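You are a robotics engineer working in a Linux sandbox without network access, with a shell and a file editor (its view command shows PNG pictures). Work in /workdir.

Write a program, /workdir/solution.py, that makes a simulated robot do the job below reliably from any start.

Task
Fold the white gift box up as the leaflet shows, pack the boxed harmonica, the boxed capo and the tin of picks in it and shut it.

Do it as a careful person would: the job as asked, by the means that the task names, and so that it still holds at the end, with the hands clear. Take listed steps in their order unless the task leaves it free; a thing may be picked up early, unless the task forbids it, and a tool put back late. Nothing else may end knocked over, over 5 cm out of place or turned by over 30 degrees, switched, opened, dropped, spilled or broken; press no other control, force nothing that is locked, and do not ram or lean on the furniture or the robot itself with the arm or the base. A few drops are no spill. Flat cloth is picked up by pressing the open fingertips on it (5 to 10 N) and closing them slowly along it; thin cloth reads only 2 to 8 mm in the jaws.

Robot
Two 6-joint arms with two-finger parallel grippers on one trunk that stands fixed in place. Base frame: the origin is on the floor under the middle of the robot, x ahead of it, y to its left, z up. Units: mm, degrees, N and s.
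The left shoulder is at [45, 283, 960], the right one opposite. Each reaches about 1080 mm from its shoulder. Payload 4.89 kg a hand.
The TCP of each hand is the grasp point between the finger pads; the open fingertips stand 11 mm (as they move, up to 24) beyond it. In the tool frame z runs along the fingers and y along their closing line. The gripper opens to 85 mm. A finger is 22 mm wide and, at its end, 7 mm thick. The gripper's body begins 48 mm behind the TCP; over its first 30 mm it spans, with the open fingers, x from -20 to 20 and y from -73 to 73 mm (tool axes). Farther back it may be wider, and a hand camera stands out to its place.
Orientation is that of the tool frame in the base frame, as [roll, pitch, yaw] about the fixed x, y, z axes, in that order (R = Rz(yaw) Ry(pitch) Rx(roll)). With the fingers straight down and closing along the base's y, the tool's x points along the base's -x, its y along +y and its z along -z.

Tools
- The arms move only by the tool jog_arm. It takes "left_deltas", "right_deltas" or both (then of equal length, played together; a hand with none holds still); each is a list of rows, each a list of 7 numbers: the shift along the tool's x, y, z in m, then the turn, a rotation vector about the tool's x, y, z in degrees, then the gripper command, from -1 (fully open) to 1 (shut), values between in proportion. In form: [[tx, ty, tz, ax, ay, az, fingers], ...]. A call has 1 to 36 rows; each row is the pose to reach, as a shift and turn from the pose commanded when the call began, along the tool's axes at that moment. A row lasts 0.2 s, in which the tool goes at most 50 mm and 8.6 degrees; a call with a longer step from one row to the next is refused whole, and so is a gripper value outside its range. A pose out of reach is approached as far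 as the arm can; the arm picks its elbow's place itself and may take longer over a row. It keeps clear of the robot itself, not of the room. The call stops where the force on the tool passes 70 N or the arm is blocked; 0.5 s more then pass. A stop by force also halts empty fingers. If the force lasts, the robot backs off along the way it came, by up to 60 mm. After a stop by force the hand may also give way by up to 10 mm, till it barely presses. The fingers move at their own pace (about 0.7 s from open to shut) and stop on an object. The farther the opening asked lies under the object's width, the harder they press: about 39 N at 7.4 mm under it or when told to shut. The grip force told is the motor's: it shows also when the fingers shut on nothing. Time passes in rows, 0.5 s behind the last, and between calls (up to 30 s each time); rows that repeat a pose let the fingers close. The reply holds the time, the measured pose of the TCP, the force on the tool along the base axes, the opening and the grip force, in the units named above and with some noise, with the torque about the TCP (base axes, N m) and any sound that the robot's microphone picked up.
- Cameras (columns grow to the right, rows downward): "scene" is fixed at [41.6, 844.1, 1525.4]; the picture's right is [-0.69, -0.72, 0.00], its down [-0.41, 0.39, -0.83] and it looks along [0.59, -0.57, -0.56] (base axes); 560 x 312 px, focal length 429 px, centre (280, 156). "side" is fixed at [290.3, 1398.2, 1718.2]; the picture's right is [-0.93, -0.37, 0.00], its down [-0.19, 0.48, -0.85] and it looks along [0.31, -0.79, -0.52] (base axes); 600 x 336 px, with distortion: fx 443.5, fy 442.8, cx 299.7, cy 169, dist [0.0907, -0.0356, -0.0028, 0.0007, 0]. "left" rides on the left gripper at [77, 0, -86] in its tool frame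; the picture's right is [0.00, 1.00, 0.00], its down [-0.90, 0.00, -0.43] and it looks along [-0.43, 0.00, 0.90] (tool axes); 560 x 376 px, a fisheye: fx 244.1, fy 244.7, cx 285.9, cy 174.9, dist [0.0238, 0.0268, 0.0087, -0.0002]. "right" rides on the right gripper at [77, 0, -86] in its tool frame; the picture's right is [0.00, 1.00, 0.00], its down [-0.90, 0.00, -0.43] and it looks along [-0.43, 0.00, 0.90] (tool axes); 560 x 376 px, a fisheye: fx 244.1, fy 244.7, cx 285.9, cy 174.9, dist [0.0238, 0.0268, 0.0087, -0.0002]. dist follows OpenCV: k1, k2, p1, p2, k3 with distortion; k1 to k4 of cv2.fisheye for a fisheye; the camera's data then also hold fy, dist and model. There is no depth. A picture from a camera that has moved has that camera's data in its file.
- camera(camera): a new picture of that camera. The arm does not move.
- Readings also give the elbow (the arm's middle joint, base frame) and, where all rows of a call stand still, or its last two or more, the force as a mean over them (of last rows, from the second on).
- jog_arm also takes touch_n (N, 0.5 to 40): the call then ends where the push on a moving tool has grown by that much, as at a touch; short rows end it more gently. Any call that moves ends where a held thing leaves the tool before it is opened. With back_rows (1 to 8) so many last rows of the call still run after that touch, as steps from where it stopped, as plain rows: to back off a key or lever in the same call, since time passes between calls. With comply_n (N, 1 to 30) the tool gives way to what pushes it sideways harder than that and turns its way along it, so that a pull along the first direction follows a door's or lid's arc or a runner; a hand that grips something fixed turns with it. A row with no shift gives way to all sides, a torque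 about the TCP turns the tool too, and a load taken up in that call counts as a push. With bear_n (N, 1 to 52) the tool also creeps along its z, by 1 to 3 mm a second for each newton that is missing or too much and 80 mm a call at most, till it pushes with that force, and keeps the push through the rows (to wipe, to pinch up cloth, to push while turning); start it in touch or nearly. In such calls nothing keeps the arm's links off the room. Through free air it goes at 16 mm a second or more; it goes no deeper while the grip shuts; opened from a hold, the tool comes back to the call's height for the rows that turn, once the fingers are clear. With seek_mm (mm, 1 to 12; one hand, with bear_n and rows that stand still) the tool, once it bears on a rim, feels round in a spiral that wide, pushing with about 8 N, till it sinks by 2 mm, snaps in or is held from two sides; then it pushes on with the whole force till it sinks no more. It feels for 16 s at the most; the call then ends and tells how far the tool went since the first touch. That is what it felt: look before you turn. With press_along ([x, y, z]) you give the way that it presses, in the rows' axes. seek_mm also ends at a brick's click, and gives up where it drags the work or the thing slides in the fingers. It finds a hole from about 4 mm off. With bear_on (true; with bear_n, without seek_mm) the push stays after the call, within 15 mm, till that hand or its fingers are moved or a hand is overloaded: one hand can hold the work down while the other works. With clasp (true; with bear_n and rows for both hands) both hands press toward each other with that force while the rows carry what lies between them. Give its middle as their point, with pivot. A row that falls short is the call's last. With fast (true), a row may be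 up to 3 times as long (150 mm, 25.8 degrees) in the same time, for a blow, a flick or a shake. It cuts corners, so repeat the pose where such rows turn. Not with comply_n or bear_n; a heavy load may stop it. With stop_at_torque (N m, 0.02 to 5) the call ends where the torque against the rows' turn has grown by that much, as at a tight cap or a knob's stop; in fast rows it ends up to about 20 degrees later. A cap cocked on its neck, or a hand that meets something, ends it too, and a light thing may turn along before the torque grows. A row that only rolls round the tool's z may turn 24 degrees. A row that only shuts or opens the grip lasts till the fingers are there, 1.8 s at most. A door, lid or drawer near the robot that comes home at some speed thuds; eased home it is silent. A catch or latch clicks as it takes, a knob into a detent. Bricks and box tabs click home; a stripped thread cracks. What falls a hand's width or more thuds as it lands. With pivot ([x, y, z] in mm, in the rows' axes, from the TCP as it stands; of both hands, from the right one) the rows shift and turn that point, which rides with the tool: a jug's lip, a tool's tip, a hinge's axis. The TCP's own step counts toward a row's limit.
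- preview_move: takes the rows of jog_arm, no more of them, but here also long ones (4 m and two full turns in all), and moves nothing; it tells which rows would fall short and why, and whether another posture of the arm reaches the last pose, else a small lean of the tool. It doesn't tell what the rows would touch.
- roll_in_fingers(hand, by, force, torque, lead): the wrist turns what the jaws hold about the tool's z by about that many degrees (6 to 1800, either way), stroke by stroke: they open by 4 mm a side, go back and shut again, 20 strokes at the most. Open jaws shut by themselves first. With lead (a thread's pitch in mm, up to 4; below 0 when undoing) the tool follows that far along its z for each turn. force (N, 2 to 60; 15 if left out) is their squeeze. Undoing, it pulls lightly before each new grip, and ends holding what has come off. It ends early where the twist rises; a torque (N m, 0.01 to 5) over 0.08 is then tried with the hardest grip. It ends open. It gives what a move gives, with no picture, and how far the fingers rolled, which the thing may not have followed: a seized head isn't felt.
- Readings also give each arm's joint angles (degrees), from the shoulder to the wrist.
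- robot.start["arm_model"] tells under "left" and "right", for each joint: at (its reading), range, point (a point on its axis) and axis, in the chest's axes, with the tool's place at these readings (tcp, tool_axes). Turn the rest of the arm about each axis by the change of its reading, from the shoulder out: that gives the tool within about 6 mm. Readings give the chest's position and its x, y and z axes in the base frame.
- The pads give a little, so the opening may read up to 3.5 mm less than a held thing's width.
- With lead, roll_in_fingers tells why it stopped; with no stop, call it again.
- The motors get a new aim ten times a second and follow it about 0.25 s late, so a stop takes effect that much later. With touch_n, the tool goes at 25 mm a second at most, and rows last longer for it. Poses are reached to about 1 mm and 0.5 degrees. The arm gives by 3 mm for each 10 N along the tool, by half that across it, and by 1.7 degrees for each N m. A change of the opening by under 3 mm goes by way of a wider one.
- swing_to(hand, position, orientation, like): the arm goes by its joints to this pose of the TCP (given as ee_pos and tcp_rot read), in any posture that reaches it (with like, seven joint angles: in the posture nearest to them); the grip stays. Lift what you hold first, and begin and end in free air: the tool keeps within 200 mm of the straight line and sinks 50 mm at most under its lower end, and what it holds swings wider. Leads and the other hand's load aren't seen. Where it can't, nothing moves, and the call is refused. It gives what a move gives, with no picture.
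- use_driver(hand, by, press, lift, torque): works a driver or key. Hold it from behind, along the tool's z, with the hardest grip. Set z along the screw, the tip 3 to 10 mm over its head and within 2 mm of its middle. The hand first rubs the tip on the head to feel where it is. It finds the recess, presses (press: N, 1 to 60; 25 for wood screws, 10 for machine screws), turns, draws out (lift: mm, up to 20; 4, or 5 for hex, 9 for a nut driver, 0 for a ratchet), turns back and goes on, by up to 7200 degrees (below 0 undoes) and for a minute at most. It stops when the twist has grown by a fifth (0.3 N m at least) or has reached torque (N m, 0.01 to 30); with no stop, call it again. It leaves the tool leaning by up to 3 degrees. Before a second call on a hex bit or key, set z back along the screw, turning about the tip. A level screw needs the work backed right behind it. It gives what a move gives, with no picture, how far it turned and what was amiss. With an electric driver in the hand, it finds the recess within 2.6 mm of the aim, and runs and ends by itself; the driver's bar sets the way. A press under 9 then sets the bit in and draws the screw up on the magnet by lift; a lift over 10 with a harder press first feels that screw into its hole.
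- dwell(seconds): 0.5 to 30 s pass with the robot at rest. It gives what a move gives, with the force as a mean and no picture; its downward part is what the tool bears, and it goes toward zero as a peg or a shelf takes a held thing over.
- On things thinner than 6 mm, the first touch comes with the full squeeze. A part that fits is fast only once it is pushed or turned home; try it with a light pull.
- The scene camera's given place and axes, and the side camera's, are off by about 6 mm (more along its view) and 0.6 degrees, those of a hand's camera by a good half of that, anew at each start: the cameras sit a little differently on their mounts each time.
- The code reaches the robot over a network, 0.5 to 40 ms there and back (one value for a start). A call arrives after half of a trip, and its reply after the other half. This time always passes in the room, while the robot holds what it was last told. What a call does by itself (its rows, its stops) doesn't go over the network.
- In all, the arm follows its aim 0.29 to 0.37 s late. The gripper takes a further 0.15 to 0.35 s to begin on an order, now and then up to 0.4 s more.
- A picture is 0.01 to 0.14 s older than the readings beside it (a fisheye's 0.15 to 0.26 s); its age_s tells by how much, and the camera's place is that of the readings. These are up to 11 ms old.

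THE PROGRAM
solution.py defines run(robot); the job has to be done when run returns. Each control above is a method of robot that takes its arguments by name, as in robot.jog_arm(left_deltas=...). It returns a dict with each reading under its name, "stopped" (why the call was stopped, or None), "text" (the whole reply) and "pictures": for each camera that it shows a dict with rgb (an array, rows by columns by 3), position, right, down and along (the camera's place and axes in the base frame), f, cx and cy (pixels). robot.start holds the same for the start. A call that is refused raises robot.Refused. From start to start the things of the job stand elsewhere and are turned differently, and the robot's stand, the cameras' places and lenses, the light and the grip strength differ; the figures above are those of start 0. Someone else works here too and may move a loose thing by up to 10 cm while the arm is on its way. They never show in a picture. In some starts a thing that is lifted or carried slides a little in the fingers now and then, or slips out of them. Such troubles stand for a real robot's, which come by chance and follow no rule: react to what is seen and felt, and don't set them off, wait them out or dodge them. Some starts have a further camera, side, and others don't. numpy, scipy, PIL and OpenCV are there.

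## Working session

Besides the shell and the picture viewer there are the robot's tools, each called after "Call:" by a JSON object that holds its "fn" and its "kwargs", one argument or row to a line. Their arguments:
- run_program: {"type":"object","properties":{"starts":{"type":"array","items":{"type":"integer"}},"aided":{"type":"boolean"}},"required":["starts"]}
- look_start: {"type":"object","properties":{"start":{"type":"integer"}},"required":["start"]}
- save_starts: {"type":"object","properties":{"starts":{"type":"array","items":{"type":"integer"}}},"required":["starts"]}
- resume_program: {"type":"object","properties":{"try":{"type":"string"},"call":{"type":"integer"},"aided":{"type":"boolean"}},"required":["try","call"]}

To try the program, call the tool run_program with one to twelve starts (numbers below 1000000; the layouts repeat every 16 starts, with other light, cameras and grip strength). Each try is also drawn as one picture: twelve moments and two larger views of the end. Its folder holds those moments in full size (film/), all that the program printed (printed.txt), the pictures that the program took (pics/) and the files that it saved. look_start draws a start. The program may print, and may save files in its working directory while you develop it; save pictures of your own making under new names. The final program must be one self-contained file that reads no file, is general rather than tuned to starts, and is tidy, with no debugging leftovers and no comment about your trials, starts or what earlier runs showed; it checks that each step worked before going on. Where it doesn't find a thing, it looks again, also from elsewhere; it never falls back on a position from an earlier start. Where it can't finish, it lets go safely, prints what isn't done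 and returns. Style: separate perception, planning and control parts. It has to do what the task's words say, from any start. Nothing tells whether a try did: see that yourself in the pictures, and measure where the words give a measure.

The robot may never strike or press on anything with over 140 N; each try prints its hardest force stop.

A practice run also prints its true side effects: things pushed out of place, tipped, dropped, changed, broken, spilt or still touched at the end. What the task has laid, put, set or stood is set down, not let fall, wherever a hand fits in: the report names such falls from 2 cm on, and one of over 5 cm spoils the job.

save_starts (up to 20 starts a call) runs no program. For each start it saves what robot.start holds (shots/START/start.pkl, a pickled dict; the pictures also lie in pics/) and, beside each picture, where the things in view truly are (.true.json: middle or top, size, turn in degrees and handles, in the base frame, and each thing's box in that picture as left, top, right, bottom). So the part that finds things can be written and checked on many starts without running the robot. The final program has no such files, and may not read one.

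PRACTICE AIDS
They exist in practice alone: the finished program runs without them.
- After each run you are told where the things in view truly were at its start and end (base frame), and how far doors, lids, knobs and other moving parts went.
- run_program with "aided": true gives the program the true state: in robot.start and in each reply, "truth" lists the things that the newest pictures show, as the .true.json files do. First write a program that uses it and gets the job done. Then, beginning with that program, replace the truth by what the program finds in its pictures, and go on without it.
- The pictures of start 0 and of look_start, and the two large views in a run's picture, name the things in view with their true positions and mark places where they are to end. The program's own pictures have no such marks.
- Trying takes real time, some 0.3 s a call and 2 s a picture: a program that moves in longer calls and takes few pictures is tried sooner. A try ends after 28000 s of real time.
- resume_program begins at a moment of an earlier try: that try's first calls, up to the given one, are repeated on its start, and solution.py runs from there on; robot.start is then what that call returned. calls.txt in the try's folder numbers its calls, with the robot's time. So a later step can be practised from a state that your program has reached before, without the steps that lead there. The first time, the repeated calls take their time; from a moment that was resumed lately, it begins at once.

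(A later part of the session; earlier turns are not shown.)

```bash
cd /workdir; cat dev/parts/50_setting.py dev/parts/55_folding.py
```

```text
# ---------------------------------------------------------------------------- the job: finding and placing the blank


def survey(bench):
    """Find the blank, the table and the items, and learn how the cameras sit."""
    hands, eyes = bench.hands, bench.eyes

    def view_from(x, y, spread, z, yaw=0, lean=0):
        paths = {hand: [(vec(x, y + spread * side, z), attitude(-side * yaw, y=-lean), FULL_OPENING)]
                 for hand, side in SIDE_OF.items()}
        hands.move_together(Frame(), paths, rest=1)
        return [eyes.take(hand) for hand in HANDS]

    for x in (760, 680, 820):
        pictures = view_from(x, 0, 260, 1090)
        if frame := find_blank(pictures):
            break
    else:
        raise Unfinished("no flat blank is to be seen")
    x, y, _ = frame.to_base(MIDDLE)
    for yaw, ahead, spread in ((90, 0, 180), (0, 50, 220), (-90, 0, 290)):
        pictures += view_from(min(x, 790) + ahead, y, spread, frame.z + 190, yaw, lean=8)
    fit, _ = calibrate(pictures, frame, 10)
    if not fit.is_good:
        raise Unfinished("the blank cannot be measured")
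    bench.box = fit.box
    if cos(frame.yaw) < 0.3:
        raise Unfinished("the blank lies the wrong way round for the arms")

    poses = {hand: (vec(0, y, CARD), attitude(x=-10 * SIDE_OF[hand])) for hand, y in zip(HANDS, (230, -55))}
    hover(bench, poses)
    above = min(bench.touch_down(hand, *pose) for hand, pose in poses.items())
    felt = bench.box.frame.moved(z=above + PAD_GIVE)
    fit, eyes.mounts = calibrate(pictures, felt if abs(above) < 2 else bench.box.frame, 0.2)
    bench.box = fit.box
    eyes.casts = {hand: colour_cast([picture for picture in pictures if picture.hand == hand], bench.box) for hand in HANDS}
    pictures += [Picture(hand, eyes.robot.start["pictures"][hand]) for hand in HANDS]
    pictures = [eyes.corrected(picture) for picture in pictures]
    bench.table = Table(pictures, bench.box)
    rise_from_blank(bench)
    for item in ITEMS:
        bench.places[item] = best_sighting(pictures, item, bench.box.frame.z) or search(bench, item)


def hover(bench, poses):
    """Bring the shut fingers of the hands just over these poses."""
    for hand in poses:
        if abs(heading(bench.hands.pose(hand, bench.box.frame)[1])) > 120:
            bench.go(hand, [bench.reachable(hand, bench.tip(hand), DOWN)])
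    paths = {hand: [bench.reachable(hand, vec(*tip[:2], height), axes, 0) for height in (100, 22)]
             for hand, (tip, axes) in poses.items()}
    bench.hands.move_together(bench.box.frame, paths, rest=1)


def rise_from_blank(bench):
    """Raise both hands and find the blank anew."""
    paths = {hand: [(bench.tip(hand) + 30 * UP, bench.hands.pose(hand, bench.box.frame)[1]),
                    bench.reachable(hand, MIDDLE + vec(0, 130 * side, 180), lengthwise(hand), FULL_OPENING)]
             for hand, side in SIDE_OF.items()}
    bench.hands.move_together(bench.box.frame, paths, rest=1)
    pictures = [bench.eyes.take(hand) for hand in HANDS]
    fit = track_box(bench.box, pictures, {}, 24)
    if fit.share < 0.7 and (frame := find_blank(pictures, [bench.box.frame.z])):
        fit = max(fit, track_box(Box(frame), pictures, {}), key=lambda fit: fit.met)
    if not fit.is_good:
        raise Unfinished("the blank is lost from sight")
    bench.box = fit.box


def position_blank(bench):
    """Slide the blank to the table's edge, after moving aside any item that is in its way."""
    edge = bench.table.near_edge()
    if edge is None:
        raise Unfinished("the table's edge is not to be seen")
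    goal = choose_work_place(bench.table, edge, bench.box.frame, bench.places)
    if blocking := items_in_the_way(bench.places, bench.box.frame, goal):
        for item in blocking:
            move_aside(bench, item, goal)
        for hand, side in SIDE_OF.items():
            bench.travel(hand, MIDDLE + vec(0, 130 * side, 180), lengthwise(hand), FULL_OPENING)
        bench.glance()
    for _ in range(3 * TRIES):
        ends = strokes(bench.box.frame, goal)
        if not ends:
            return
        push_blank(bench, ends[0], edge)
    raise Unfinished("the blank does not go where it is pushed")


def push_blank(bench, end, edge):
    """Push the flat blank by its rim, with the fingertips on the table or, beyond its edge, lower still."""
    start, rims = bench.box.frame, pushers(bench.box.frame, end)
    paths = {}
    for hand, (tip, out) in rims.items():
        upright = attitude(x=-10 * SIDE_OF[hand] * (len(rims) - 1))
        axes = within_reach(hand, max(start, end, key=lambda frame: frame.to_base(tip)[0]), tip, upright)
        overhangs = max(frame.to_base(tip)[0] for frame in (start, end)) < edge - 24
        tip = tip + (against(tip, UP, axes)[2] - (9 if overhangs else 2.5)) * UP
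        paths[hand] = [(start.to_base(tip + 6 * out), start.axes @ axes)]
        paths[hand] += [(frame.to_base(tip), frame.axes @ axes) for frame in frames_between(start, end, 8)]
    hover(bench, {hand: (start.from_base(path[0][0]), start.axes.T @ path[0][1]) for hand, path in paths.items()})
    bench.hands.move_together(Frame(), {hand: path[:1] for hand, path in paths.items()}, speed=60, rest=1)
    if max(bench.force(hand)[2] for hand in rims) < 11:
        bench.hands.move_together(Frame(), paths, speed=40, rest=1)
        bench.box = Box(end)
    rise_from_blank(bench)


# ---------------------------------------------------------------------------- the job: folding

VIEWPOINT = {"near side": -60, "far side": -60, "near wing": 290, "far wing": 290, "flap": 230}
SPLAY = -17  # the ears bend outward when their side is folded right over
LATCHED = {"front wall": 90, "wall top": 80, "inner wall": 99,
           "near side": 89, "far side": 89, "near front ear": 90, "far front ear": 90}


def lift_edge(bench, hand, name, length, axes, push):
    """Catch a flat panel's cut edge with a fingertip and raise it, pushing toward its crease all the way."""
    crease, out, _ = Box(Frame()).spot(name, 0)
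    start = (crease + (length + FINGER + 5) * out) * (1, 1, 0)
    bench.travel(hand, start + 12 * UP, axes, 0)
    if bench.touch_down(hand, start, axes) > 1.5:
        return False

    def felt_at(tip, angle):
        bench.go(hand, [(tip, axes)], rest=3)
        return bench.force(hand) @ radial(angle)

    def radial(angle):
        return out * cos(angle) + UP * sin(angle)

    tip = first = start + bench.tip(hand)[2] * UP - (5 + 0.3 * push) * out
    felt = felt_at(tip, 0)
    for step in range(4):
        if felt > push - 1.5 or (step == 2 and felt < 2):
            break
        tip = first = tip - 0.4 * (push - felt) * out
        felt = felt_at(tip, 0)
    angles = (0, 3, 7, 12, 18, 24, 30, 37, 44)
    for before, angle in zip(angles, angles[1:]):
        if felt < 2:
            break
        tip = tip + length * (radial(angle) - radial(before)) - np.clip(0.3 * (push - felt), -1, 2) * radial(angle)
        felt = felt_at(tip, angle)
    clear = (0.45 * push + 7) * out
    bench.go(hand, [(tip + clear, axes), (first + clear + 10 * UP, axes)] if felt >= 2 else [(tip + clear + 20 * UP, axes)])
    return felt >= 2


def fold_panel(bench, hand, name, top, seconds, enough, push):
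    """Fold a panel of the flat blank over to top and keep it there, so that it springs back to stand."""
    crease, out, _ = Box(Frame()).spot(name, 0)
    side, sideways = out[0], -20 * SIDE_OF[hand]
    far_lean = max(5, lean_to_reach(hand, bench.box.frame, bending_tip(name, 0, 0) + 15 * out, attitude(x=sideways)))

    def pose(angle):
        if not side:
            return bending_tip(name, angle, 0), lengthwise(hand)
        lean = np.interp(angle, (40, 90), (35, 0)) if side == NEAR else np.interp(angle, (60, 120), (far_lean, 5))
        return bending_tip(name, angle, -side * lean), attitude(x=sideways, y=-lean)

    for _ in range(TRIES + 1):
        if side == NEAR or bench.angle(name) > 12 or lift_edge(bench, hand, name, length_of(name), pose(0)[1], push):
            angles = np.append(np.arange(max(bench.angle(name) - 35, 0), top, 10), top)
            tip, axes = pose(angles[0])
            if np.linalg.norm(bench.tip(hand) - tip) > 40:
                bench.travel(hand, tip + 14 * out, axes, 0)
            if bench.go(hand, [(tip + 5 * out, axes), *map(pose, angles)], rest=4):
                bench.hands.wait(seconds)
            bench.go(hand, [pose(angle) for angle in range(top - 10, 59, -10)])
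        bench.box = bench.box.with_angles({ear: SPLAY for ear, panel in PANELS.items() if panel.parent == name})
        bench.look(hand, VIEWPOINT[name], {name: (0, 110)})
        if bench.angle(name) >= enough:
            return
    raise Unfinished(f"the {name} does not stay up")


def fold_sides(bench):
    bench.hold("left", vec(0, 30, CARD), 45, lean=35)
    for side in (NEAR, FAR):
        fold_panel(bench, "right", paired("side", side), top=156, seconds=60, enough=86, push=16)


def fold_ear(bench, hand, side, end):
    """Sweep the ear of a standing side far into the box, so that it springs back to square."""
    name, upright = ear_of(side, end), attitude(x=-24 * end, y=-4 * side)

    def pose(angle):
        axes = within_reach(hand, bench.box.frame, ear_tip(side, end, angle, upright), upright)
        return ear_tip(side, end, angle, axes), axes

    for attempt in range(TRIES):
        beside = bench.reachable(hand, vec(132 * side, 108 * end, 10), upright)
        bench.travel(hand, beside[0] + 50 * UP, beside[1], 0)
        bench.go(hand, [beside], touch_n=8)
        if bench.tip(hand)[2] < 14:
            bench.go(hand, [pose(angle) for angle in np.linspace(-20, 160, 12)], rest=4 + 10 * attempt)
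            bench.go(hand, [pose(angle) for angle in np.linspace(160, 62, 6)])
        bench.look(hand, 80 * end, {name: (-30, 110)})
        if bench.angle(name) >= 75:
            return
    raise Unfinished(f"the {name} does not stay in")


def fold_front_ears(bench):
    for side in (FAR, NEAR):
        fold_ear(bench, "right", side, FRONT)


def insist(bench, hand, path, rest=3):
    """Play a path to its end, though the robot takes card that slides in the fingers for a lost load."""
    for _ in range(TRIES):
        if bench.go(hand, path, rest=rest) or "left the tool" not in bench.hands.reading["stopped"]:
            return
        path = path[-1:]


def roll_over(bench, hand, opening):
    """Bring the front wall up and the inner wall over the ears, ending with a finger on either side."""
    def pad(wall, roll, opening):
        return leading_pad_at(rolling_pad(bench.box, wall, roll), opening)

    if bench.angle("front wall") > 25:
        y = bench.box.spot("wall top", 0)[0][1] + 36
        bench.travel(hand, *leading_pad_at(vec(0, y, 85), opening))
        bench.go(hand, [leading_pad_at(vec(0, y, z), opening) for z in (65, 55, 45, 33)]
                 + [leading_pad_at(vec(0, ahead, 33), opening) for ahead in np.linspace(y, -45, 5)])
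        return True
    if not lift_edge(bench, hand, "wall top", 55.5, lengthwise(hand), 13):
        return False
    bench.go(hand, [leading_pad_at(vec(0, y, z), 0) for y, z in ((-216, 30), (-216, 12), (-212, 1.5))])
    bench.go(hand, [pad(*front, 0) for front in ((3, 18), (8, 28), (12, 40), (15, 50), (18, 60), (22, 68), (30, 72), (40, 75))])
    bench.go(hand, [pad(40, 75, opening)], rest=3)
    bench.go(hand, [pad(*front, opening) for front in ((50, 78), (60, 81), (70, 84), (78, 87), (85, 90))], rest=3)
    bench.go(hand, [leading_pad_at(vec(0, -45, z), opening) for z in (52, 44, 36)], rest=3)
    return True


def latch(bench, hand, opening):
    """Pinch the rolled wall, lean the hand so that its palm bears on the wall's top, and press the tabs home."""
    insist(bench, hand, [leading_pad_at(vec(0, -45, z), opening) for z in (28, 18, 8)])
    openings = (opening, 37, 30, 24, 18, 12)
    for wide, narrow in zip(openings, openings[1:]):
        tip = vec(0, -88.5 + (wide + narrow) / 4, 8 - TIP + finger_length(narrow))
        insist(bench, hand, [(tip, DOWN, wide), (tip, DOWN, narrow)], rest=1)
    leaning = attitude(y=-45)
    insist(bench, hand, [(vec(0, -83, 8), DOWN, 12), (vec(0, -83, 8), DOWN, 3)])
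    insist(bench, hand, [(vec(0, -83, 8), DOWN, 13)])
    insist(bench, hand, [(vec(0, -83, 24), attitude(y=-10)), (vec(0, -83, 26), leaning)], rest=1)
    insist(bench, hand, [(vec(0, -83, 21), leaning), (vec(0, -83, 17), leaning)], rest=1)
    insist(bench, hand, [(vec(0, -83, 17), leaning, 8.5)], rest=1)
    bench.hands.heard.clear()
    for z in range(13, -16, -4):
        insist(bench, hand, [(vec(0, -83, z), leaning)])
        clicks = sum(sound.count("click") for sound in bench.hands.heard)
        if clicks >= 2 or bench.force(hand)[2] > 52:
            break
    insist(bench, hand, [(vec(0, -83, 13), leaning)], rest=0)
    insist(bench, hand, [(vec(0, -83, 13), leaning, 30)], rest=1)
    bench.go(hand, [(vec(0, -83, 90), leaning)])
    return clicks > 0


def lock_front(bench):
    """Stand the front wall up and roll the inner wall over the ears until its tabs click into the floor."""
    for _ in range(TRIES + 1):
        if not roll_over(bench, "right", 44):
            bench.look("right", -80)
            continue
        clicked = latch(bench, "right", 44)
        bench.box = bench.box.with_angles(LATCHED if clicked else front_angles(52, 102))
        bench.look("right", -80, {"front wall": (0, 96)})
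        if clicked and bench.angle("front wall") > 70:
            bench.box = bench.box.with_angles(LATCHED)
            return
    raise Unfinished("the tabs of the front wall do not catch")


def fold_back_ears(bench):
    bench.hold("right", vec(0, -25, CARD), 25)
    for side in (NEAR, FAR):
        fold_ear(bench, "left", side, BACK)


def fold_wings_and_flap(bench):
    """They only give to a fingertip while the lid lies on the table."""
    bench.hold("right", vec(0, 170, CARD), 45)
    for side in (NEAR, FAR):
        fold_panel(bench, "left", paired("wing", side), top=170, seconds=2, enough=87, push=14)
    fold_panel(bench, "left", "flap", top=140, seconds=0, enough=62, push=14)


def push_lid(bench, poses, seconds=0):
    """Push the lid from behind through these angles of back wall and lid, and ease it back."""
    axes = attitude(90, -45)
    path = [behind(bench.box.with_angles({"back wall": wall, "lid": lid}), "lid", 135 - lid / 3, axes) for wall, lid in poses]
    under = path[0][0] + vec(0, 3, -15)
    bench.travel("left", under + vec(0, 65, 25), axes, 0)
    bench.go("left", [(under + 25 * Y, axes), (under, axes), *path], rest=3)
    bench.hands.wait(seconds)
    bench.go("left", [*path[::-2], (under, axes), (under + 25 * Y, axes), (under + vec(0, 65, 25), axes)])


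def raise_back_wall(bench):
    """Lift the lid by its flap, then push it upright from behind."""
    bench.hold("right", vec(0, -25, CARD), 25)
    for _ in range(TRIES):
        flap = bench.angle("flap")

        def grip(wall, reach=18):
            bent = flap - 0.45 * wall
            return bench.box.with_angles({"back wall": wall, "flap": bent}).spot("flap", reach)[0], attitude(x=wall + bent - 90)

        if bench.angle("back wall") < 12:
            bench.travel("left", *grip(0, 80), 36)
            bench.go("left", [grip(0, 50), grip(0)], rest=1)
            bench.hands.stay("left", 3, opening=0)
            insist(bench, "left", [grip(wall) for wall in range(5, 61, 5)])
            insist(bench, "left", [grip(wall) for wall in range(50, 19, -10)])
            bench.hands.stay("left", 2, opening=36)
            bench.go("left", [grip(20, 70)])
            bench.look("left", 150, {"back wall": (0, 40), "flap": (40, 90)})
        if bench.angle("back wall") >= 9:
            push_lid(bench, [(wall, 0) for wall in np.linspace(bench.angle("back wall") + 5, 92, 8)])
            bench.look("left", 150, {"back wall": (0, 70), "lid": (0, 20)})
        if bench.angle("back wall") >= 25:
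            return
    raise Unfinished("the back wall does not come up")
```

```bash
cd /workdir; cat dev/parts/60_packing.py dev/parts/70_shutting.py dev/tail.py dev/b
```

```text
# ---------------------------------------------------------------------------- the job: packing


def search(bench, item):
    """Look for an item in the box and over the table on either side of it."""
    middle = bench.box.frame
    spots = [(0, 420), (0, -420), (0, -20), (-70, 360), (-70, -360), (80, 330), (80, -330), (0, 520), (0, -520)]
    side = np.sign(bench.places[item].frame.y) if item in bench.places else 1
    for x, y in sorted(spots, key=lambda spot: side * spot[1] < -20):
        hand = "left" if y > 0 else "right"
        tip = vec(min(middle.x, 780) + x, y, middle.z + max(bench.clear_height("left"), 200))
        bench.travel(hand, tip, DOWN, FULL_OPENING, frame=Frame())
        if sighting := find_item(bench.eyes.take(hand), item, middle.z):
            return sighting
    raise Unfinished(f"the {item.name} is not to be seen")


def room_around(bench, item):
    return bench.table.room_without([bench.places[item]], [place for other, place in bench.places.items() if other != item])


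def close_in(bench, item):
    """Bring an open hand just over the item and see that it still lies there. Gives the hand and the grip."""
    for attempt in range(2 * TRIES):
        hand, room = hand_for(bench.places[item], bench.box), room_around(bench, item)
        grip = choose_grip(hand, bench.places[item], room)
        bench.travel(hand, vec(25 * (attempt % 2), -45 * SIDE_OF[hand], 110), lengthwise(hand), FULL_OPENING, frame=grip.frame)
        seen = find_item(bench.eyes.take(hand), item, bench.box.frame.z)
        if seen is None:
            bench.places[item] = search(bench, item)
            continue
        bench.places[item], grip = seen, choose_grip(hand, seen, room)
        if hand_for(seen, bench.box) != hand:
            continue
        above = vec(0, 0, max(grip.size[2] + 25, 70 * is_in_box(seen, bench.box)))
        bench.travel(hand, above, lengthwise(hand), min(grip.size[0] + 18, FULL_OPENING), 110, grip.frame)
        again = find_item(bench.eyes.take(hand), item, bench.box.frame.z)
        if again is None and attempt > 0 or again and np.linalg.norm(again.frame.origin - seen.frame.origin) < 5:
            return hand, grip
        bench.places[item] = again or seen
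    raise Unfinished(f"the {item.name} cannot be made out from close by")


def pick_up(bench, item):
    """Gives the hand that has the item, the grip, and the hand's pose in the grip's frame."""
    for attempt in range(TRIES):
        hand, grip = close_in(bench, item)
        axes = within_reach(hand, grip.frame, 5 * UP, lengthwise(hand))
        lowest = abs(axes[2, 1]) * (grip.size[0] / 2 + 15) + abs(axes[2, 0]) * FINGER
        tip = vec(0, (0, 0, 0.15, -0.15)[attempt] * grip.size[1], 4 + lowest + CARD * is_in_box(grip, bench.box))
        bench.hands.move(hand, grip.frame, [(vec(*tip[:2], bench.hands.tip(hand, grip.frame)[2]), axes), (tip, axes)], touch_n=8)
        if bench.hands.tip(hand, grip.frame)[2] < tip[2] + 4:
            bench.hands.stay(hand, 2, opening=0)
            if -5 < bench.hands.width(hand) - grip.size[0] < 2:
                bench.table.forget(bench.places[item])
                return hand, grip, (tip, axes)
            bench.hands.stay(hand, 2, opening=min(grip.size[0] + 24, FULL_OPENING))
    raise Unfinished(f"the {item.name} cannot be picked up")


def carry(bench, hand, grip, frame, path):
    """True if the item is still in the fingers at the end of the path."""
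    path = [(tip, within_reach(hand, frame, tip, axes)) for tip, axes in path]
    return bench.hands.move(hand, frame, path, speed=150, rest=1) and bench.hands.width(hand) > grip.size[0] - 8


def set_down(bench, hand, grip, frame, tip, axes):
    """Lower the item till it touches and let go of it, unless it has landed on something."""
    axes = within_reach(hand, frame, tip, axes)
    for force in (4, 8, 12):
        bench.hands.move(hand, frame, [(tip - 3 * UP, axes)], touch_n=force)
        above = bench.hands.tip(hand, frame)[2] - tip[2]
        if above < 4:
            break
    if above < 14:
        bench.hands.stay(hand, 2, opening=min(grip.size[0] + 12, FULL_OPENING))
    return above < 14


def move_aside(bench, item, goal):
    """Move an item to a bare spot where neither the blank nor the fingers will meet it."""
    for _ in range(TRIES):
        hand, grip, (tip, axes) = pick_up(bench, item)
        aside = choose_aside(hand, grip, room_around(bench, item), bench.box.frame, goal) or grip
        shift = grip.frame.from_base(aside.frame.origin)
        lift = 14 * UP if np.linalg.norm(shift) < 70 else 30 * UP
        if carry(bench, hand, grip, grip.frame, [(tip + lift, axes), (tip + lift + shift, axes)]):
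            set_down(bench, hand, grip, aside.frame, tip, axes)
        bench.hands.stay(hand, 2, opening=min(grip.size[0] + 12, FULL_OPENING))
        bench.travel(hand, vec(0, -45 * SIDE_OF[hand], 110), lengthwise(hand), FULL_OPENING, frame=aside.frame)
        bench.places[item] = find_item(bench.eyes.take(hand), item, goal.z) or search(bench, item)
        if item not in items_in_the_way(bench.places, bench.box.frame, goal):
            return
    raise Unfinished(f"the {item.name} cannot be moved out of the way")


def pack(bench, item):
    """Set an item down in its place in the box and see that it lies there."""
    for _ in range(TRIES):
        bench.make_room(hand_for(bench.places[item], bench.box), 0)
        hand, grip, (tip, axes) = pick_up(bench, item)
        bench.make_room(hand, 0)
        frame, height = bench.box.frame, bench.clear_height(hand) if hand == "left" else 80
        start, held = bench.hands.pose(hand, frame)
        level = lengthwise(hand) @ turn(-np.degrees(np.arcsin(axes[2, 0])) * Y)
        end = vec(*PACKED_AT[item], CARD + 4) + tip[1] * Y
        path = [(vec(*start[:2], height), held), (vec(*end[:2], 75), level)]
        if hand == "left":
            path.insert(1, (vec(end[0], lid_summit(bench.box)[1] - 70, height), level))
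        if carry(bench, hand, grip, frame, path) and not set_down(bench, hand, grip, frame, end, level):
            carry(bench, hand, grip, frame, [*path[::-1], (start + 20 * UP, held)])
            set_down(bench, hand, grip, grip.frame, tip, axes)
        bench.hands.stay(hand, 2, opening=min(grip.size[0] + 12, FULL_OPENING))
        if hand == "left":
            bench.travel(hand, vec(0, 330, height), lengthwise(hand), FULL_OPENING)
        bench.look("right", -30)
        bench.places[item] = find_item(bench.eyes.take("right"), item, frame.z + CARD) or search(bench, item)
        if lies_well(bench.places[item], bench.box):
            return
    raise Unfinished(f"the {item.name} does not get into the box")


def pack_items(bench):
    bench.let_go()
    bench.look("right", -30)
    for item in ITEMS:
        pack(bench, item)


# ---------------------------------------------------------------------------- the job: shutting

SHUT = {"back wall": 89, "lid": 92, "flap": 88, "near wing": 92, "far wing": 92}


def lower_lid(bench):
    """The left hand braces the back wall and lowers the lid while the right one tucks the flap in."""
    tip, axes, opening = straddling(bench.box, 45)
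    bench.travel("left", tip + vec(0, 170, 30), axes, opening)
    bench.go("left", [(tip + vec(0, y, z), axes) for y, z in ((150, 15), (110, 10), (60, 12), (30, 10), (10, 4), (0, 0))])
    bench.go("left", [straddling(bench.box, lid) for lid in (50, 55)], rest=2)
    bench.let_go()
    tucking = lengthwise("left", -50)

    def on_flap(lid, flap):
        return behind(bench.box.with_angles({"back wall": 90, "lid": lid, "flap": flap}), "flap", 24, tucking)

    bench.go("right", [(vec(0, -135, 90), lengthwise("right", 35)), (vec(0, -135, 100), attitude(0, 45)), (vec(0, -135, 100), tucking)])
    bench.go("left", [straddling(bench.box, lid) for lid in (60, 65)], rest=2)
    bench.go("right", [on_flap(65, flap) for flap in (45, 60, 75, 90, 105)], rest=2)
    for lid in (70, 74, 76.5):
        paths = {"left": [straddling(bench.box, lid)], "right": [on_flap(lid, 106)]}
        bench.hands.move_together(bench.box.frame, paths, rest=3)
    pressing = lengthwise("left", -25)
    tip = on_flap(76.5, 106)[0]
    bench.go("right", [(tip - 15 * Y, tucking), (tip + vec(0, -15, 45), tucking), (vec(0, -60, 120), pressing), (vec(0, -60, 85), pressing)])
    bench.go("right", [(vec(0, -60, 56), pressing)], touch_n=10)
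    bench.go("right", [(vec(0, -60, 120), pressing)])
    tip, axes, _ = straddling(bench.box, 76.5)
    bench.go("left", [(tip + vec(0, 10, 20), axes), (tip + vec(0, 50, 100), axes), (tip + vec(0, 200, 160), axes)])


def shut(bench):
    """Crease the lid, lower it with the wings and the flap inside, and see that it stays down."""
    for _ in range(TRIES):
        bench.hold("right", vec(0, -84, 55.5), 15, lean=35)
        wall, lid = bench.angle("back wall"), bench.angle("lid")
        push_lid(bench, [(up, lid) for up in np.linspace(wall - 3, 90, 7)] + [(90, down) for down in np.linspace(lid, 48, 6)], 30)
        bench.box = bench.box.with_angles({"back wall": 45, "lid": 23})
        lower_lid(bench)
        bench.box = bench.box.with_angles(SHUT)
        bench.look("right", -60, {"back wall": (25, 95), "lid": (10, 100)})
        if bench.angle("back wall") > 82 and bench.angle("back wall") + bench.angle("lid") > 176:
            return
    raise Unfinished("the lid does not stay shut")


def withdraw(bench):
    """Set down anything that is held and take the hands up and away from the box."""
    hands = bench.hands
    bench.let_go()
    for hand, side in SIDE_OF.items():
        tip, axes = hands.pose(hand)
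        if hands.opening[hand] == 0 and hands.width(hand) > 15:
            hands.move(hand, Frame(), [(vec(*tip[:2], bench.box.frame.z), axes)], touch_n=6)
            hands.stay(hand, 2, opening=min(hands.width(hand) + 12, FULL_OPENING))
        clear = vec(min(tip[0], 720), side * max(side * tip[1], 260), max(tip[2], 1020))
        hands.move(hand, Frame(), [(vec(*tip[:2], max(tip[2], 950)), axes), (clear, axes)])


STEPS = (
    ("finding the things", survey),
    ("placing the blank", position_blank),
    ("the sides", fold_sides),
    ("the front ears", fold_front_ears),
    ("the front wall", lock_front),
    ("the back ears", fold_back_ears),
    ("the wings and the flap", fold_wings_and_flap),
    ("the back wall", raise_back_wall),
    ("packing", pack_items),
    ("shutting the lid", shut),
)


def run(robot):
    bench = Bench(robot)
    for index, (_, step) in enumerate(STEPS):
        try:
            step(bench)
        except (Unfinished, robot.Refused) as trouble:
            print(f"Stopped: {trouble}. Not done: {', '.join(name for name, _ in STEPS[index:])}.")
            break
    else:
        print("The box is folded, packed and shut.")
    withdraw(bench)


# ======== dev only
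import pickle as _pk, base64 as _b64, zlib as _z, time as _time, traceback as _tb, json as _json
_LOG=open('log.txt','w')
def _say(*a): print(*a,file=_LOG,flush=True)
def _ab(n): return ''.join(w[0] for w in n.replace('left','near').replace('right','far').replace('lid wing','wing').replace('lid flap','flap').split())
class _Spy:
    def __init__(s,robot):
        s.r=robot; s.start=robot.start; s.Refused=robot.Refused; s.n=0; s.T={}; s.fresh={}; s.t=0; s.last=robot.start; s.pics=[]
    def _note(s,r):
        s.n+=1; s.t=r.get('time_s',s.t); tr=r.get('truth') or []; tr=tr['things'] if isinstance(tr,dict) else tr
        return {t['name']:t for t in tr}
    def camera(s,**k):
        r=s.r.camera(**k); t=s._note(r); s.fresh.update(t); s.pics.append((s.n,k['camera'],t)); return r
    def dwell(s,**k): r=s.r.dwell(**k); s._note(r); return r
    def jog_arm(s,**k):
        r=s.r.jog_arm(**k); s._note(r); s.last=r
        ex=[l[:110] for l in r['text'].split('\n') if not l.startswith(('time_s','left_','right_','chest','left joints','right joints','truth'))]
        B=_B[0]; fr=B.box.frame if B.box else Frame(); old=B.hands.reading; B.hands.reading=r
        _say('  #%d %.1f'%(s.n,s.t),' | '.join('%s %s F%s w%.0f'%(h[0],B.hands.tip(h,fr).round(1),B.hands.force(h,fr).round(1),B.hands.width(h)) for h in HANDS if h+'_deltas' in k),*[e.replace('the force on the tool changed by as much as was asked','TOUCH').split('; the commanded')[0] for e in ex])
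        B.hands.reading=old; return r
_B=[None]; _FIX=True
def _report(tag,met=''):
    B=_B[0]; S=B.hands.robot; T=S.fresh; S.fresh={}; b=T.get('white gift box'); f=B.box.frame
    tr={_ab(n[15:]):t['now'] for n,t in T.items() if 'now' in t}; es={_ab(n):a for n,a in B.box.angles.items()}
    _say('%s #%d (%.1f %.1f %.1f)'%(tag,S.n,f.x,f.y,f.yaw),'err(%.1f %.1f %.1f)'%(f.x-b['centre'][0],f.y-b['centre'][1],f.yaw-b['yaw']) if b else '',met,
         ' '.join('%s=%s/%s'%(k,'%.0f'%es[k] if k in es else '-','%.0f'%tr[k] if k in tr else '?') for k in sorted(set(tr)|set(es)) if abs(es.get(k,0))>1 or abs(tr.get(k,0))>2))
_track=track_box; _FITS=[]; _MET=[0]
def track_box(box,pictures,ranges,span=0):
    out=_track(box,pictures,ranges,span); _MET.append('%d/%.2f'%(out.met,out.share)); S=_B[0].hands.robot
    _FITS.append(dict(n=S.n,k=len(pictures),frame=tuple(box.frame.__dict__.values()),angles=box.angles,ranges=ranges,span=span,mounts=_B[0].eyes.mounts,casts=_B[0].eyes.casts,views=[(p.hand,p.given[0]) for p in pictures],truth=dict(S.fresh))); return out
def _wrap(f,tag):
    def g(*a,**k):
        del _MET[:]; r=f(*a,**k); T=dict(_B[0].hands.robot.fresh); _report(tag,' '.join(_MET))
        if _FIX and 'white gift box' in T and tag=='LOOK':
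            B=_B[0]; b=T['white gift box']; fr=B.box.frame; fix=[]
            if not r or np.hypot(fr.x-b['centre'][0],fr.y-b['centre'][1])>3.5 or abs(fr.yaw-b['yaw'])>1.5: fr=Frame(*b['centre'][:2],fr.z,b['yaw']); fix.append('frame')
            tr={n[15:].replace('left','near').replace('right','far').replace('lid wing','wing').replace('lid flap','flap'):t['now'] for n,t in T.items() if 'now' in t}
            new={n:v for n,v in tr.items() if abs(v-B.box.angles.get(n,0))>(4 if n in('back wall','lid') else 10)}
            B.box=Box(fr,{**B.box.angles,**new})
            if fix or new: _say('FIX',*fix,*new)
            return True
        return r
    return g
Bench.glance=_wrap(Bench.glance,'LOOK'); rise_from_blank=_wrap(rise_from_blank,'RISE')
_find=find_item
def find_item(picture,item,level):
    s=_find(picture,item,level); S=_B[0].hands.robot
    t=[x for n,x in S.pics[-1][2].items() if item.name in n] if S.pics else []
    if _B[0].table is not None and len(_B[0].places)==3:
        _say('ITEM #%d'%S.n,item.name,s and '(%.1f %.1f %.0f) %s fit %.1f'%(s.frame.x,s.frame.y,s.frame.yaw,s.size,s.misfit),'true',[(x['centre'],x['yaw'],x['tilt']) for x in t])
    return s
def _pack_state(B):
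    fr=lambda f:tuple(f.__dict__.values())
    return dict(frame=fr(B.box.frame),angles=B.box.angles,mounts=B.eyes.mounts,casts=B.eyes.casts,holder=B.holder,aim=B.hands.aim,opening=B.hands.opening,
        places={i.name:(fr(p.frame),p.size) for i,p in B.places.items()},bare=np.packbits(B.table.bare),other=np.packbits(B.table.other),reading={k:v for k,v in B.hands.reading.items() if k not in('pictures','truth')})
def _unpack(B,s):
    B.box=Box(Frame(*s['frame']),s['angles']); B.eyes.mounts=s['mounts']; B.eyes.casts=s['casts']; B.holder=s['holder']; B.hands.aim=s['aim']; B.hands.opening=s['opening']; B.hands.reading=s['reading']
    B.places={i:Sighting(Frame(*s['places'][i.name][0]),s['places'][i.name][1]) for i in ITEMS}
    T=B.table=Table.__new__(Table); T.height=B.box.frame.z; T.grid=level_grid(T.XS,T.YS,T.height); n=T.grid[...,0].size
    T.bare,T.other=(np.unpackbits(s[k])[:n].reshape(T.grid.shape[:2])>0 for k in ('bare','other'))
def run(robot):
    np.set_printoptions(suppress=True); S=_Spy(robot)
    if _STATE: S.n,st=min(_pk.loads(_z.decompress(_b64.b64decode(_STATE))),key=lambda x:np.abs(np.subtract(x[1]['reading']['left_ee_pos'],robot.start['left_ee_pos'])).sum()+np.abs(np.subtract(x[1]['reading']['right_ee_pos'],robot.start['right_ee_pos'])).sum()); S.start={**robot.start,**st['reading']}
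    B=_B[0]=Bench(S)
    if _STATE: _unpack(B,st)
    done=[]
    try:
        for i,(name,step) in enumerate(STEPS):
            if i<_FROM or i>_TO: continue
            _say('== %d %s'%(i,name)); step(B); done.append('%d:%.0fs'%(i,S.t))
            _pk.dump((S.n,_pack_state(B)),open('state%d.pkl'%(i+1),'wb'))
        print('OK',*done)
    except Exception as e:
        _say(_tb.format_exc()); print('FAILED after',*done,'|',repr(e))
    _pk.dump(_FITS,open('fits.pkl','wb')); _pk.dump(S.pics,open('truths.pkl','wb'))
    if _TO>=len(STEPS)-1: withdraw(B)
#!/usr/bin/env python3
# b [to] | b final | b RUNDIR[,RUNDIR] from to
import sys,glob,pickle,base64,zlib,os
a=sys.argv[1:]; src=''.join(open(f).read() for f in sorted(glob.glob('/workdir/dev/parts/*.py')))
if a!=['final']:
    state,fr,to='',0,int(a[-1]) if a else 99
    if len(a)==3:
        fr=int(a[1]); sts=[]
        for d in sorted(sum((glob.glob('/workdir/runs/'+x+('' if '_' in x else '*')) for x in a[0].split(',')),[])):
            if os.path.exists(f'{d}/state{fr}.pkl'): sts.append(pickle.load(open(f'{d}/state{fr}.pkl','rb'))); print('resume',d,'call',sts[-1][0])
        state=base64.b64encode(zlib.compress(pickle.dumps(sts))).decode()
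    src+=f'\n_FROM,_TO,_STATE={fr},{to},{state!r}\n'+open('/workdir/dev/tail.py').read()
open('/workdir/solution.py','w').write(src); compile(src,'solution.py','exec')
```

```bash
cd /workdir; awk '/== 7/,/== 8/' runs/043_start0/log.txt | cut -c1-220; echo ......; awk '/== 9/,0' runs/043_start0/log.txt | cut -c1-220 | head -70
```

```text
== 7 the back wall
  #203 604.0 r [  0.3 167.8  27. ] F[ 0.2 -0.6 -0.2] w0
  #204 607.1 r [  2.5 -25.1  23.1] F[-0.1 -0.6 -0.3] w0
  #205 609.0 r [  0.3 -24.7   6. ] F[0.6 1.  0.7] w0 stopped in row 6 (right hand): TOUCH
  #206 613.1 r [  0.5 -24.6   5.5] F[-6.4 -0.7 22.5] w0
  #207 617.8 l [ -0.1 327.8  78.8] F[-0.1  0.1  0. ] w36
  #208 619.1 l [ -0.9 305.3  20.7] F[-0.1 -0.8 -0.5] w36
  #209 621.0 l [ -0.4 309.   20.5] F[-0.2  4.6  0. ] w3
  #210 624.7 l [  0.6 192.3 204.6] F[-0.8  0.1 -0.7] w3
  #211 626.8 l [ -0.6 293.9  90.8] F[ 2.4  0.5 -0.3] w3
  #212 628.5 l [ -1.3 293.9  90.3] F[ 0.2  0.2 -0.1] w36
  #213 629.6 l [  0.9 302.2 145.1] F[-0.2 -0.7  0.1] w36
  #214 633.1 l [  0.5 151.7 160.9] F[-0.  -0.2  0. ] w85
LOOK #215 (774.9 -75.7 -0.4) err(-1.1 -0.7 0.6) 288/0.71 bw=12/16 f=36/? fbe=83/84 ffe=90/90 fs=87/89 fw=91/94 iw=98/101 nbe=84/83 nfe=90/90 ns=92/89 nw=94/? wt=79/78
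  #216 640.2 l [  2.7 338.6  56.5] F[-0.2 -0.5  0.4] w0
  #217 643.7 l [ -1.   89.3 179.5] F[0.4 0.2 0.3] w0
  #218 646.8 l [ -0.5 339.   52.4] F[0.5 0.7 0.6] w0
  #219 652.9 l [ -1.7 150.5 159. ] F[-0.  -0.1  0.1] w85
LOOK #220 (775.3 -75.9 -0.4) err(-1.7 -0.9 0.6) 289/0.70 bw=19/? f=36/70 fbe=83/? ffe=90/90 fs=86/89 fw=89/94 iw=98/101 l=13/-0 nbe=85/? nfe=90/90 ns=92/89 nw=95/93 wt=80/78
FIX lid flap
  #221 659.9 l [ -0.7 329.1  76.9] F[-0.3 -0.1 -0.1] w0
  #222 663.4 l [ -2.   90.6 177.7] F[0.3 0.2 0.2] w0
  #223 666.5 l [ -1.9 330.7  78.7] F[0.5 0.4 0. ] w0
  #224 672.6 l [ -0.3 149.  162.3] F[-0.1 -0.1  0.2] w85
LOOK #225 (775.5 -76.0 -0.5) err(-1.5 -1.0 0.5) 273/0.65 bw=20/? f=70/70 fbe=83/? ffe=90/90 fs=85/89 fw=87/94 iw=99/101 l=16/-0 nbe=86/? nfe=90/90 ns=92/89 nw=95/93 wt=80/78
FIX lid
  #226 679.5 l [  1.8 329.5  83.4] F[ 0.7  0.7 -0.5] w0
  #227 683.0 l [ -4.   87.3 179.9] F[0.3 0.  0.2] w0
  #228 686.2 l [  2.3 330.4  78.6] F[-0.5 -0.6  0. ] w0
  #229 692.3 l [  3.  151.1 159. ] F[ 0.3  0.1 -0.1] w85
LOOK #230 (775.9 -75.8 -0.6) err(-1.1 -0.8 0.4) 295/0.68 bw=28/? f=70/70 fbe=83/? ffe=90/90 fs=85/89 fw=88/94 iw=99/101 l=9/-0 nbe=86/? nfe=90/90 ns=92/89 nw=95/92 wt=80/78
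FIX lid
== 8 packing
......
== 9 shutting the lid
  #281 788.9 r [  0.3 -85.6  73.4] F[0.1 0.1 0.7] w0
  #282 790.9 r [  0.9 -84.9  55.5] F[0.  0.  0.7] w0 stopped in row 5 (right hand): TOUCH
  #283 795.0 r [  2.2 -86.1  54. ] F[-1.2 -1.9 13.7] w0
  #284 801.3 l [  2.4 320.6  97.1] F[-0.7  0.2 -0.2] w0
  #285 805.8 l [  1.   -3.6 140.5] F[0.3 1.  0.4] w0
  #287 840.3 l [  0.4 321.1  96.1] F[-0.   0.2  0.2] w0
  #288 845.2 l [  2.1 227.1  90.9] F[-0.1 -0.   1.6] w80
  #289 847.5 l [ 0.3 56.6 60.7] F[0.3 1.9 0.9] w80
  #290 849.0 l [-0.5 53.9 56.2] F[-0.   1.8  0.2] w80
  #291 850.3 r [  3.2 -84.7  89. ] F[-0.1  0.1  0.1] w0
  #292 855.8 r [  -1.1 -135.4  100.1] F[ 0.6 -1.  -0.1] w0
  #293 857.3 l [ 0.7 50.3 50.4] F[0.6 1.1 0.9] w80
  #294 859.6 r [ -1.7 -74.5  92.1] F[ 0.5 -2.4  1.4] w0
  #295 861.1 l [ 0.2 49.6 47.1] F[ 0.5  2.  -1. ] w81 | r [ -1.7 -77.   77.4] F[ 0.3 -2.2  1. ] w0
  #296 862.6 l [ 0.1 48.9 44.5] F[ 0.1  2.2 -0.9] w81 | r [ -2.1 -78.6  66.5] F[-0.1 -2.7  1.1] w0
  #297 864.2 l [ 0.5 48.6 43.1] F[ 0.4  2.9 -0.5] w81 | r [ -2.  -80.4  60.7] F[-0.1 -2.3  2.3] w0
  #298 866.5 r [ -2.9 -58.5  85.1] F[-0.1 -0.4 -0.5] w0
  #299 868.5 r [ -2.9 -59.9  64. ] F[-0.3 -0.9  1.4] w0 stopped in row 1 (right hand): TOUCH
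  #300 869.6 r [  1.2 -59.8 118.8] F[ 0.6 -0.3 -0.2] w0
  #301 872.1 l [  2.1 248.3 203. ] F[-0.2  0.1 -0.1] w80
  #302 878.0 r [  0.7 -59.6 159.4] F[-0.1 -0.   0.3] w85
LOOK #304 (774.5 -68.5 -2.3) err(0.5 0.5 -0.3) 249/0.47 bw=77/? f=88/42 fbe=87/84 ffe=90/90 fs=88/89 fw=92/93 iw=98/101 l=69/56 nbe=82/84 nfe=90/90 ns=92/89 nw=92/92 wt=80/78
FIX flap lid
  #305 883.5 r [  3.4 -84.3  77.6] F[-0.3  0.9 -0.2] w0
  #306 885.8 r [ -2.  -82.9  55.9] F[0.1 0.  0.9] w0 stopped in row 6 (right hand): TOUCH
  #307 889.9 r [ -0.8 -83.6  54.4] F[-3.1 -2.5 14.1] w0
  #308 893.6 l [  2.2 102.  146.4] F[-0.1  0.5  0.5] w0
  #309 896.5 l [  5.7   6.8 158.1] F[-2.5  4.6  5.8] w0 stops so far: 1, the hardest at 74 N stopped in row 12 (left hand): the force on the tool passed its limit at 74 N (the readings are from after the
  #311 929.9 l [  0.3  99.5 145. ] F[ 0.  -0.6 -0.2] w0 stops so far: 1, the hardest at 74 N
  #312 934.6 l [ -0.5 224.4  86.7] F[-0.2 -0.9 -0.3] w80 stops so far: 1, the hardest at 74 N
  #313 937.7 l [ 1.8 61.7 67.4] F[ 1.4  9.6 13.8] w83 stops so far: 1, the hardest at 74 N
  #314 939.2 l [ 2.5 57.3 64.4] F[ 0.3  9.2 17.8] w82 stops so far: 1, the hardest at 74 N
  #315 941.3 r [  2.8 -96.7 102. ] F[-0.1  0.4 -0.2] w0 stops so far: 1, the hardest at 74 N
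  #316 946.9 r [  -0.2 -136.4   99.6] F[ 0.1  0.  -0.9] w0 stops so far: 1, the hardest at 74 N
  #317 948.4 l [ 0.6 51.7 51. ] F[0.4 1.2 1.4] w80 stops so far: 1, the hardest at 74 N
  #318 950.7 r [  1.  -75.1  91.4] F[ 0.1  0.2 -0.2] w0 stops so far: 1, the hardest at 74 N
  #319 952.2 l [ 0.4 50.7 48.4] F[-0.2  1.7  2.1] w81 | r [  0.6 -77.8  76.8] F[-0.2  0.1  0.1] w0 stops so far: 1, the hardest at 74 N
  #320 953.7 l [ 0.3 49.6 46.3] F[-0.2  1.6  2.5] w80 | r [  0.8 -79.3  66.6] F[ 0.  -0.   0.1] w0 stops so far: 1, the hardest at 74 N
  #321 955.2 l [ 0.6 49.3 44.7] F[-0.   1.1  2.1] w81 | r [  0.9 -80.5  59.1] F[0. 0. 0.] w0 stops so far: 1, the hardest at 74 N
  #322 957.5 r [ -1.  -61.5  85.8] F[ 0.2 -0.1  0.1] w0 stops so far: 1, the hardest at 74 N
  #323 959.4 r [ -1.  -61.9  56. ] F[ 0.4 -1.3  0.7] w0 stops so far: 1, the hardest at 74 N
  #324 960.5 r [ -1.  -62.1 118.2] F[-0.4 -0.8 -0.5] w0 stops so far: 1, the hardest at 74 N
  #325 963.9 l [ -1.8 248.  204.2] F[ 0.4 -0.3  0.4] w80 stops so far: 1, the hardest at 74 N
  #326 969.9 r [  0.3 -60.2 159. ] F[-0.1  0.1 -0.4] w85 stops so far: 1, the hardest at 74 N
LOOK #328 (771.5 -146.1 -2.4) err(-2.5 -0.1 -0.4) 121/0.23 126/0.31 262/0.53 bw=72/47 f=87/34 fbe=87/86 ffe=90/? fs=86/89 fw=92/92 iw=98/103 l=6/47 nbe=82/87 nfe=90/? ns=95/90 nw=92/92 wt=81/76
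FIX flap lid back wall
  #329 982.9 r [  0.  -84.8  74.7] F[-0.2 -0.6  0.1] w0 stops so far: 1, the hardest at 74 N
  #330 984.6 r [ -1.5 -85.1  54.9] F[ 0.2 -0.3  0. ] w0 stops so far: 1, the hardest at 74 N
  #331 988.7 r [  0.  -86.8  52.2] F[-1.5 -1.6 13.7] w0 stops so far: 1, the hardest at 74 N
  #332 993.8 l [ -2.2 204.2 160.9] F[ 0.1 -0.5 -0.9] w0 stops so far: 1, the hardest at 74 N
  #333 998.1 l [  2.6  -4.7 144.9] F[-7.  26.9 34. ] w0 stops so far: 2, the hardest at 74 N stopped in row 19 (right hand): the force on the tool passed its limit at 70 N (the readings are from after th
  #335 1032.1 l [ -0.5 200.7 160.4] F[ 0.3  0.2 -0.4] w0 stops so far: 2, the hardest at 74 N
  #336 1036.8 l [  1.4 224.9  91.8] F[0.2 0.6 0. ] w80 stops so far: 2, the hardest at 74 N
  #337 1039.1 l [-1.  56.3 61.2] F[-0.7  0.7  0.7] w80 stops so far: 2, the hardest at 74 N
  #338 1040.6 l [-0.5 53.7 58.1] F[0.4 1.3 4.4] w81 stops so far: 2, the hardest at 74 N
  #339 1042.0 r [  2.7 -90.  100. ] F[-0.6 -0.   0.1] w0 stops so far: 2, the hardest at 74 N
  #340 1047.5 r [  -0.1 -134.2  100.4] F[-0.2 -0.1 -1.4] w0 stops so far: 2, the hardest at 74 N
  #341 1049.0 l [-0.2 51.1 50.1] F[0.  0.1 0.1] w80 stops so far: 2, the hardest at 74 N
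  #342 1051.3 r [ -1.6 -73.5  93.1] F[ 1.6 -3.7 -0.6] w0 stops so far: 2, the hardest at 74 N
  #343 1052.8 l [-0.3 49.9 52. ] F[-1.5  3.4  7.6] w82 | r [ -1.6 -76.1  78.3] F[ 1.  -4.3 -1.6] w0 stops so far: 2, the hardest at 74 N
  #344 1054.3 l [ 0.1 48.7 50. ] F[-2.4  2.9 10. ] w82 | r [ -1.3 -79.6  67.6] F[ 0.4 -4.5 -2.3] w0 stops so far: 2, the hardest at 74 N
  #345 1055.8 l [ 0.2 47.7 49.6] F[-0.9  2.2 11.1] w83 | r [ -1.2 -80.2  62.2] F[ 0.8 -4.1  0.3] w0 stops so far: 2, the hardest at 74 N
  #346 1058.8 r [  2.4 -67.7  92.3] F[  0.  -26.9  11.2] w0 stops so far: 2, the hardest at 74 N
  #347 1060.7 r [  2.5 -71.   59.1] F[  1.8 -33.4   3.9] w0 stops so far: 2, the hardest at 74 N
  #348 1062.5 r [  2.5 -63.9 118.3] F[  3.7 -18.6  -5.3] w0 stops so far: 2, the hardest at 74 N
  #349 1063.7 l [ 1.1 69.4 74. ] F[ 0.8 -1.5 -3. ] w85 stops so far: 2, the hardest at 74 N stopped in row 4 (left hand): the held thing left the tool
  #350 1067.4 l [ -0.7 129.3 158.3] F[-0.   0.2 -0.2] w85 stops so far: 2, the hardest at 74 N
  #351 1073.3 r [ -1.7 -60.  162.2] F[ 0.3 -0.3  0.2] w85 stops so far: 2, the hardest at 74 N
LOOK #353 (780.3 -110.8 -3.2) err(-1.7 0.2 -0.2) 82/0.20 197/0.48 bw=97/52 f=88/-8 fbe=87/87 ffe=90/? fs=86/? fw=92/90 iw=98/104 l=10/56 nbe=82/87 nfe=90/90 ns=95/? nw=92/89 wt=80/75
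```

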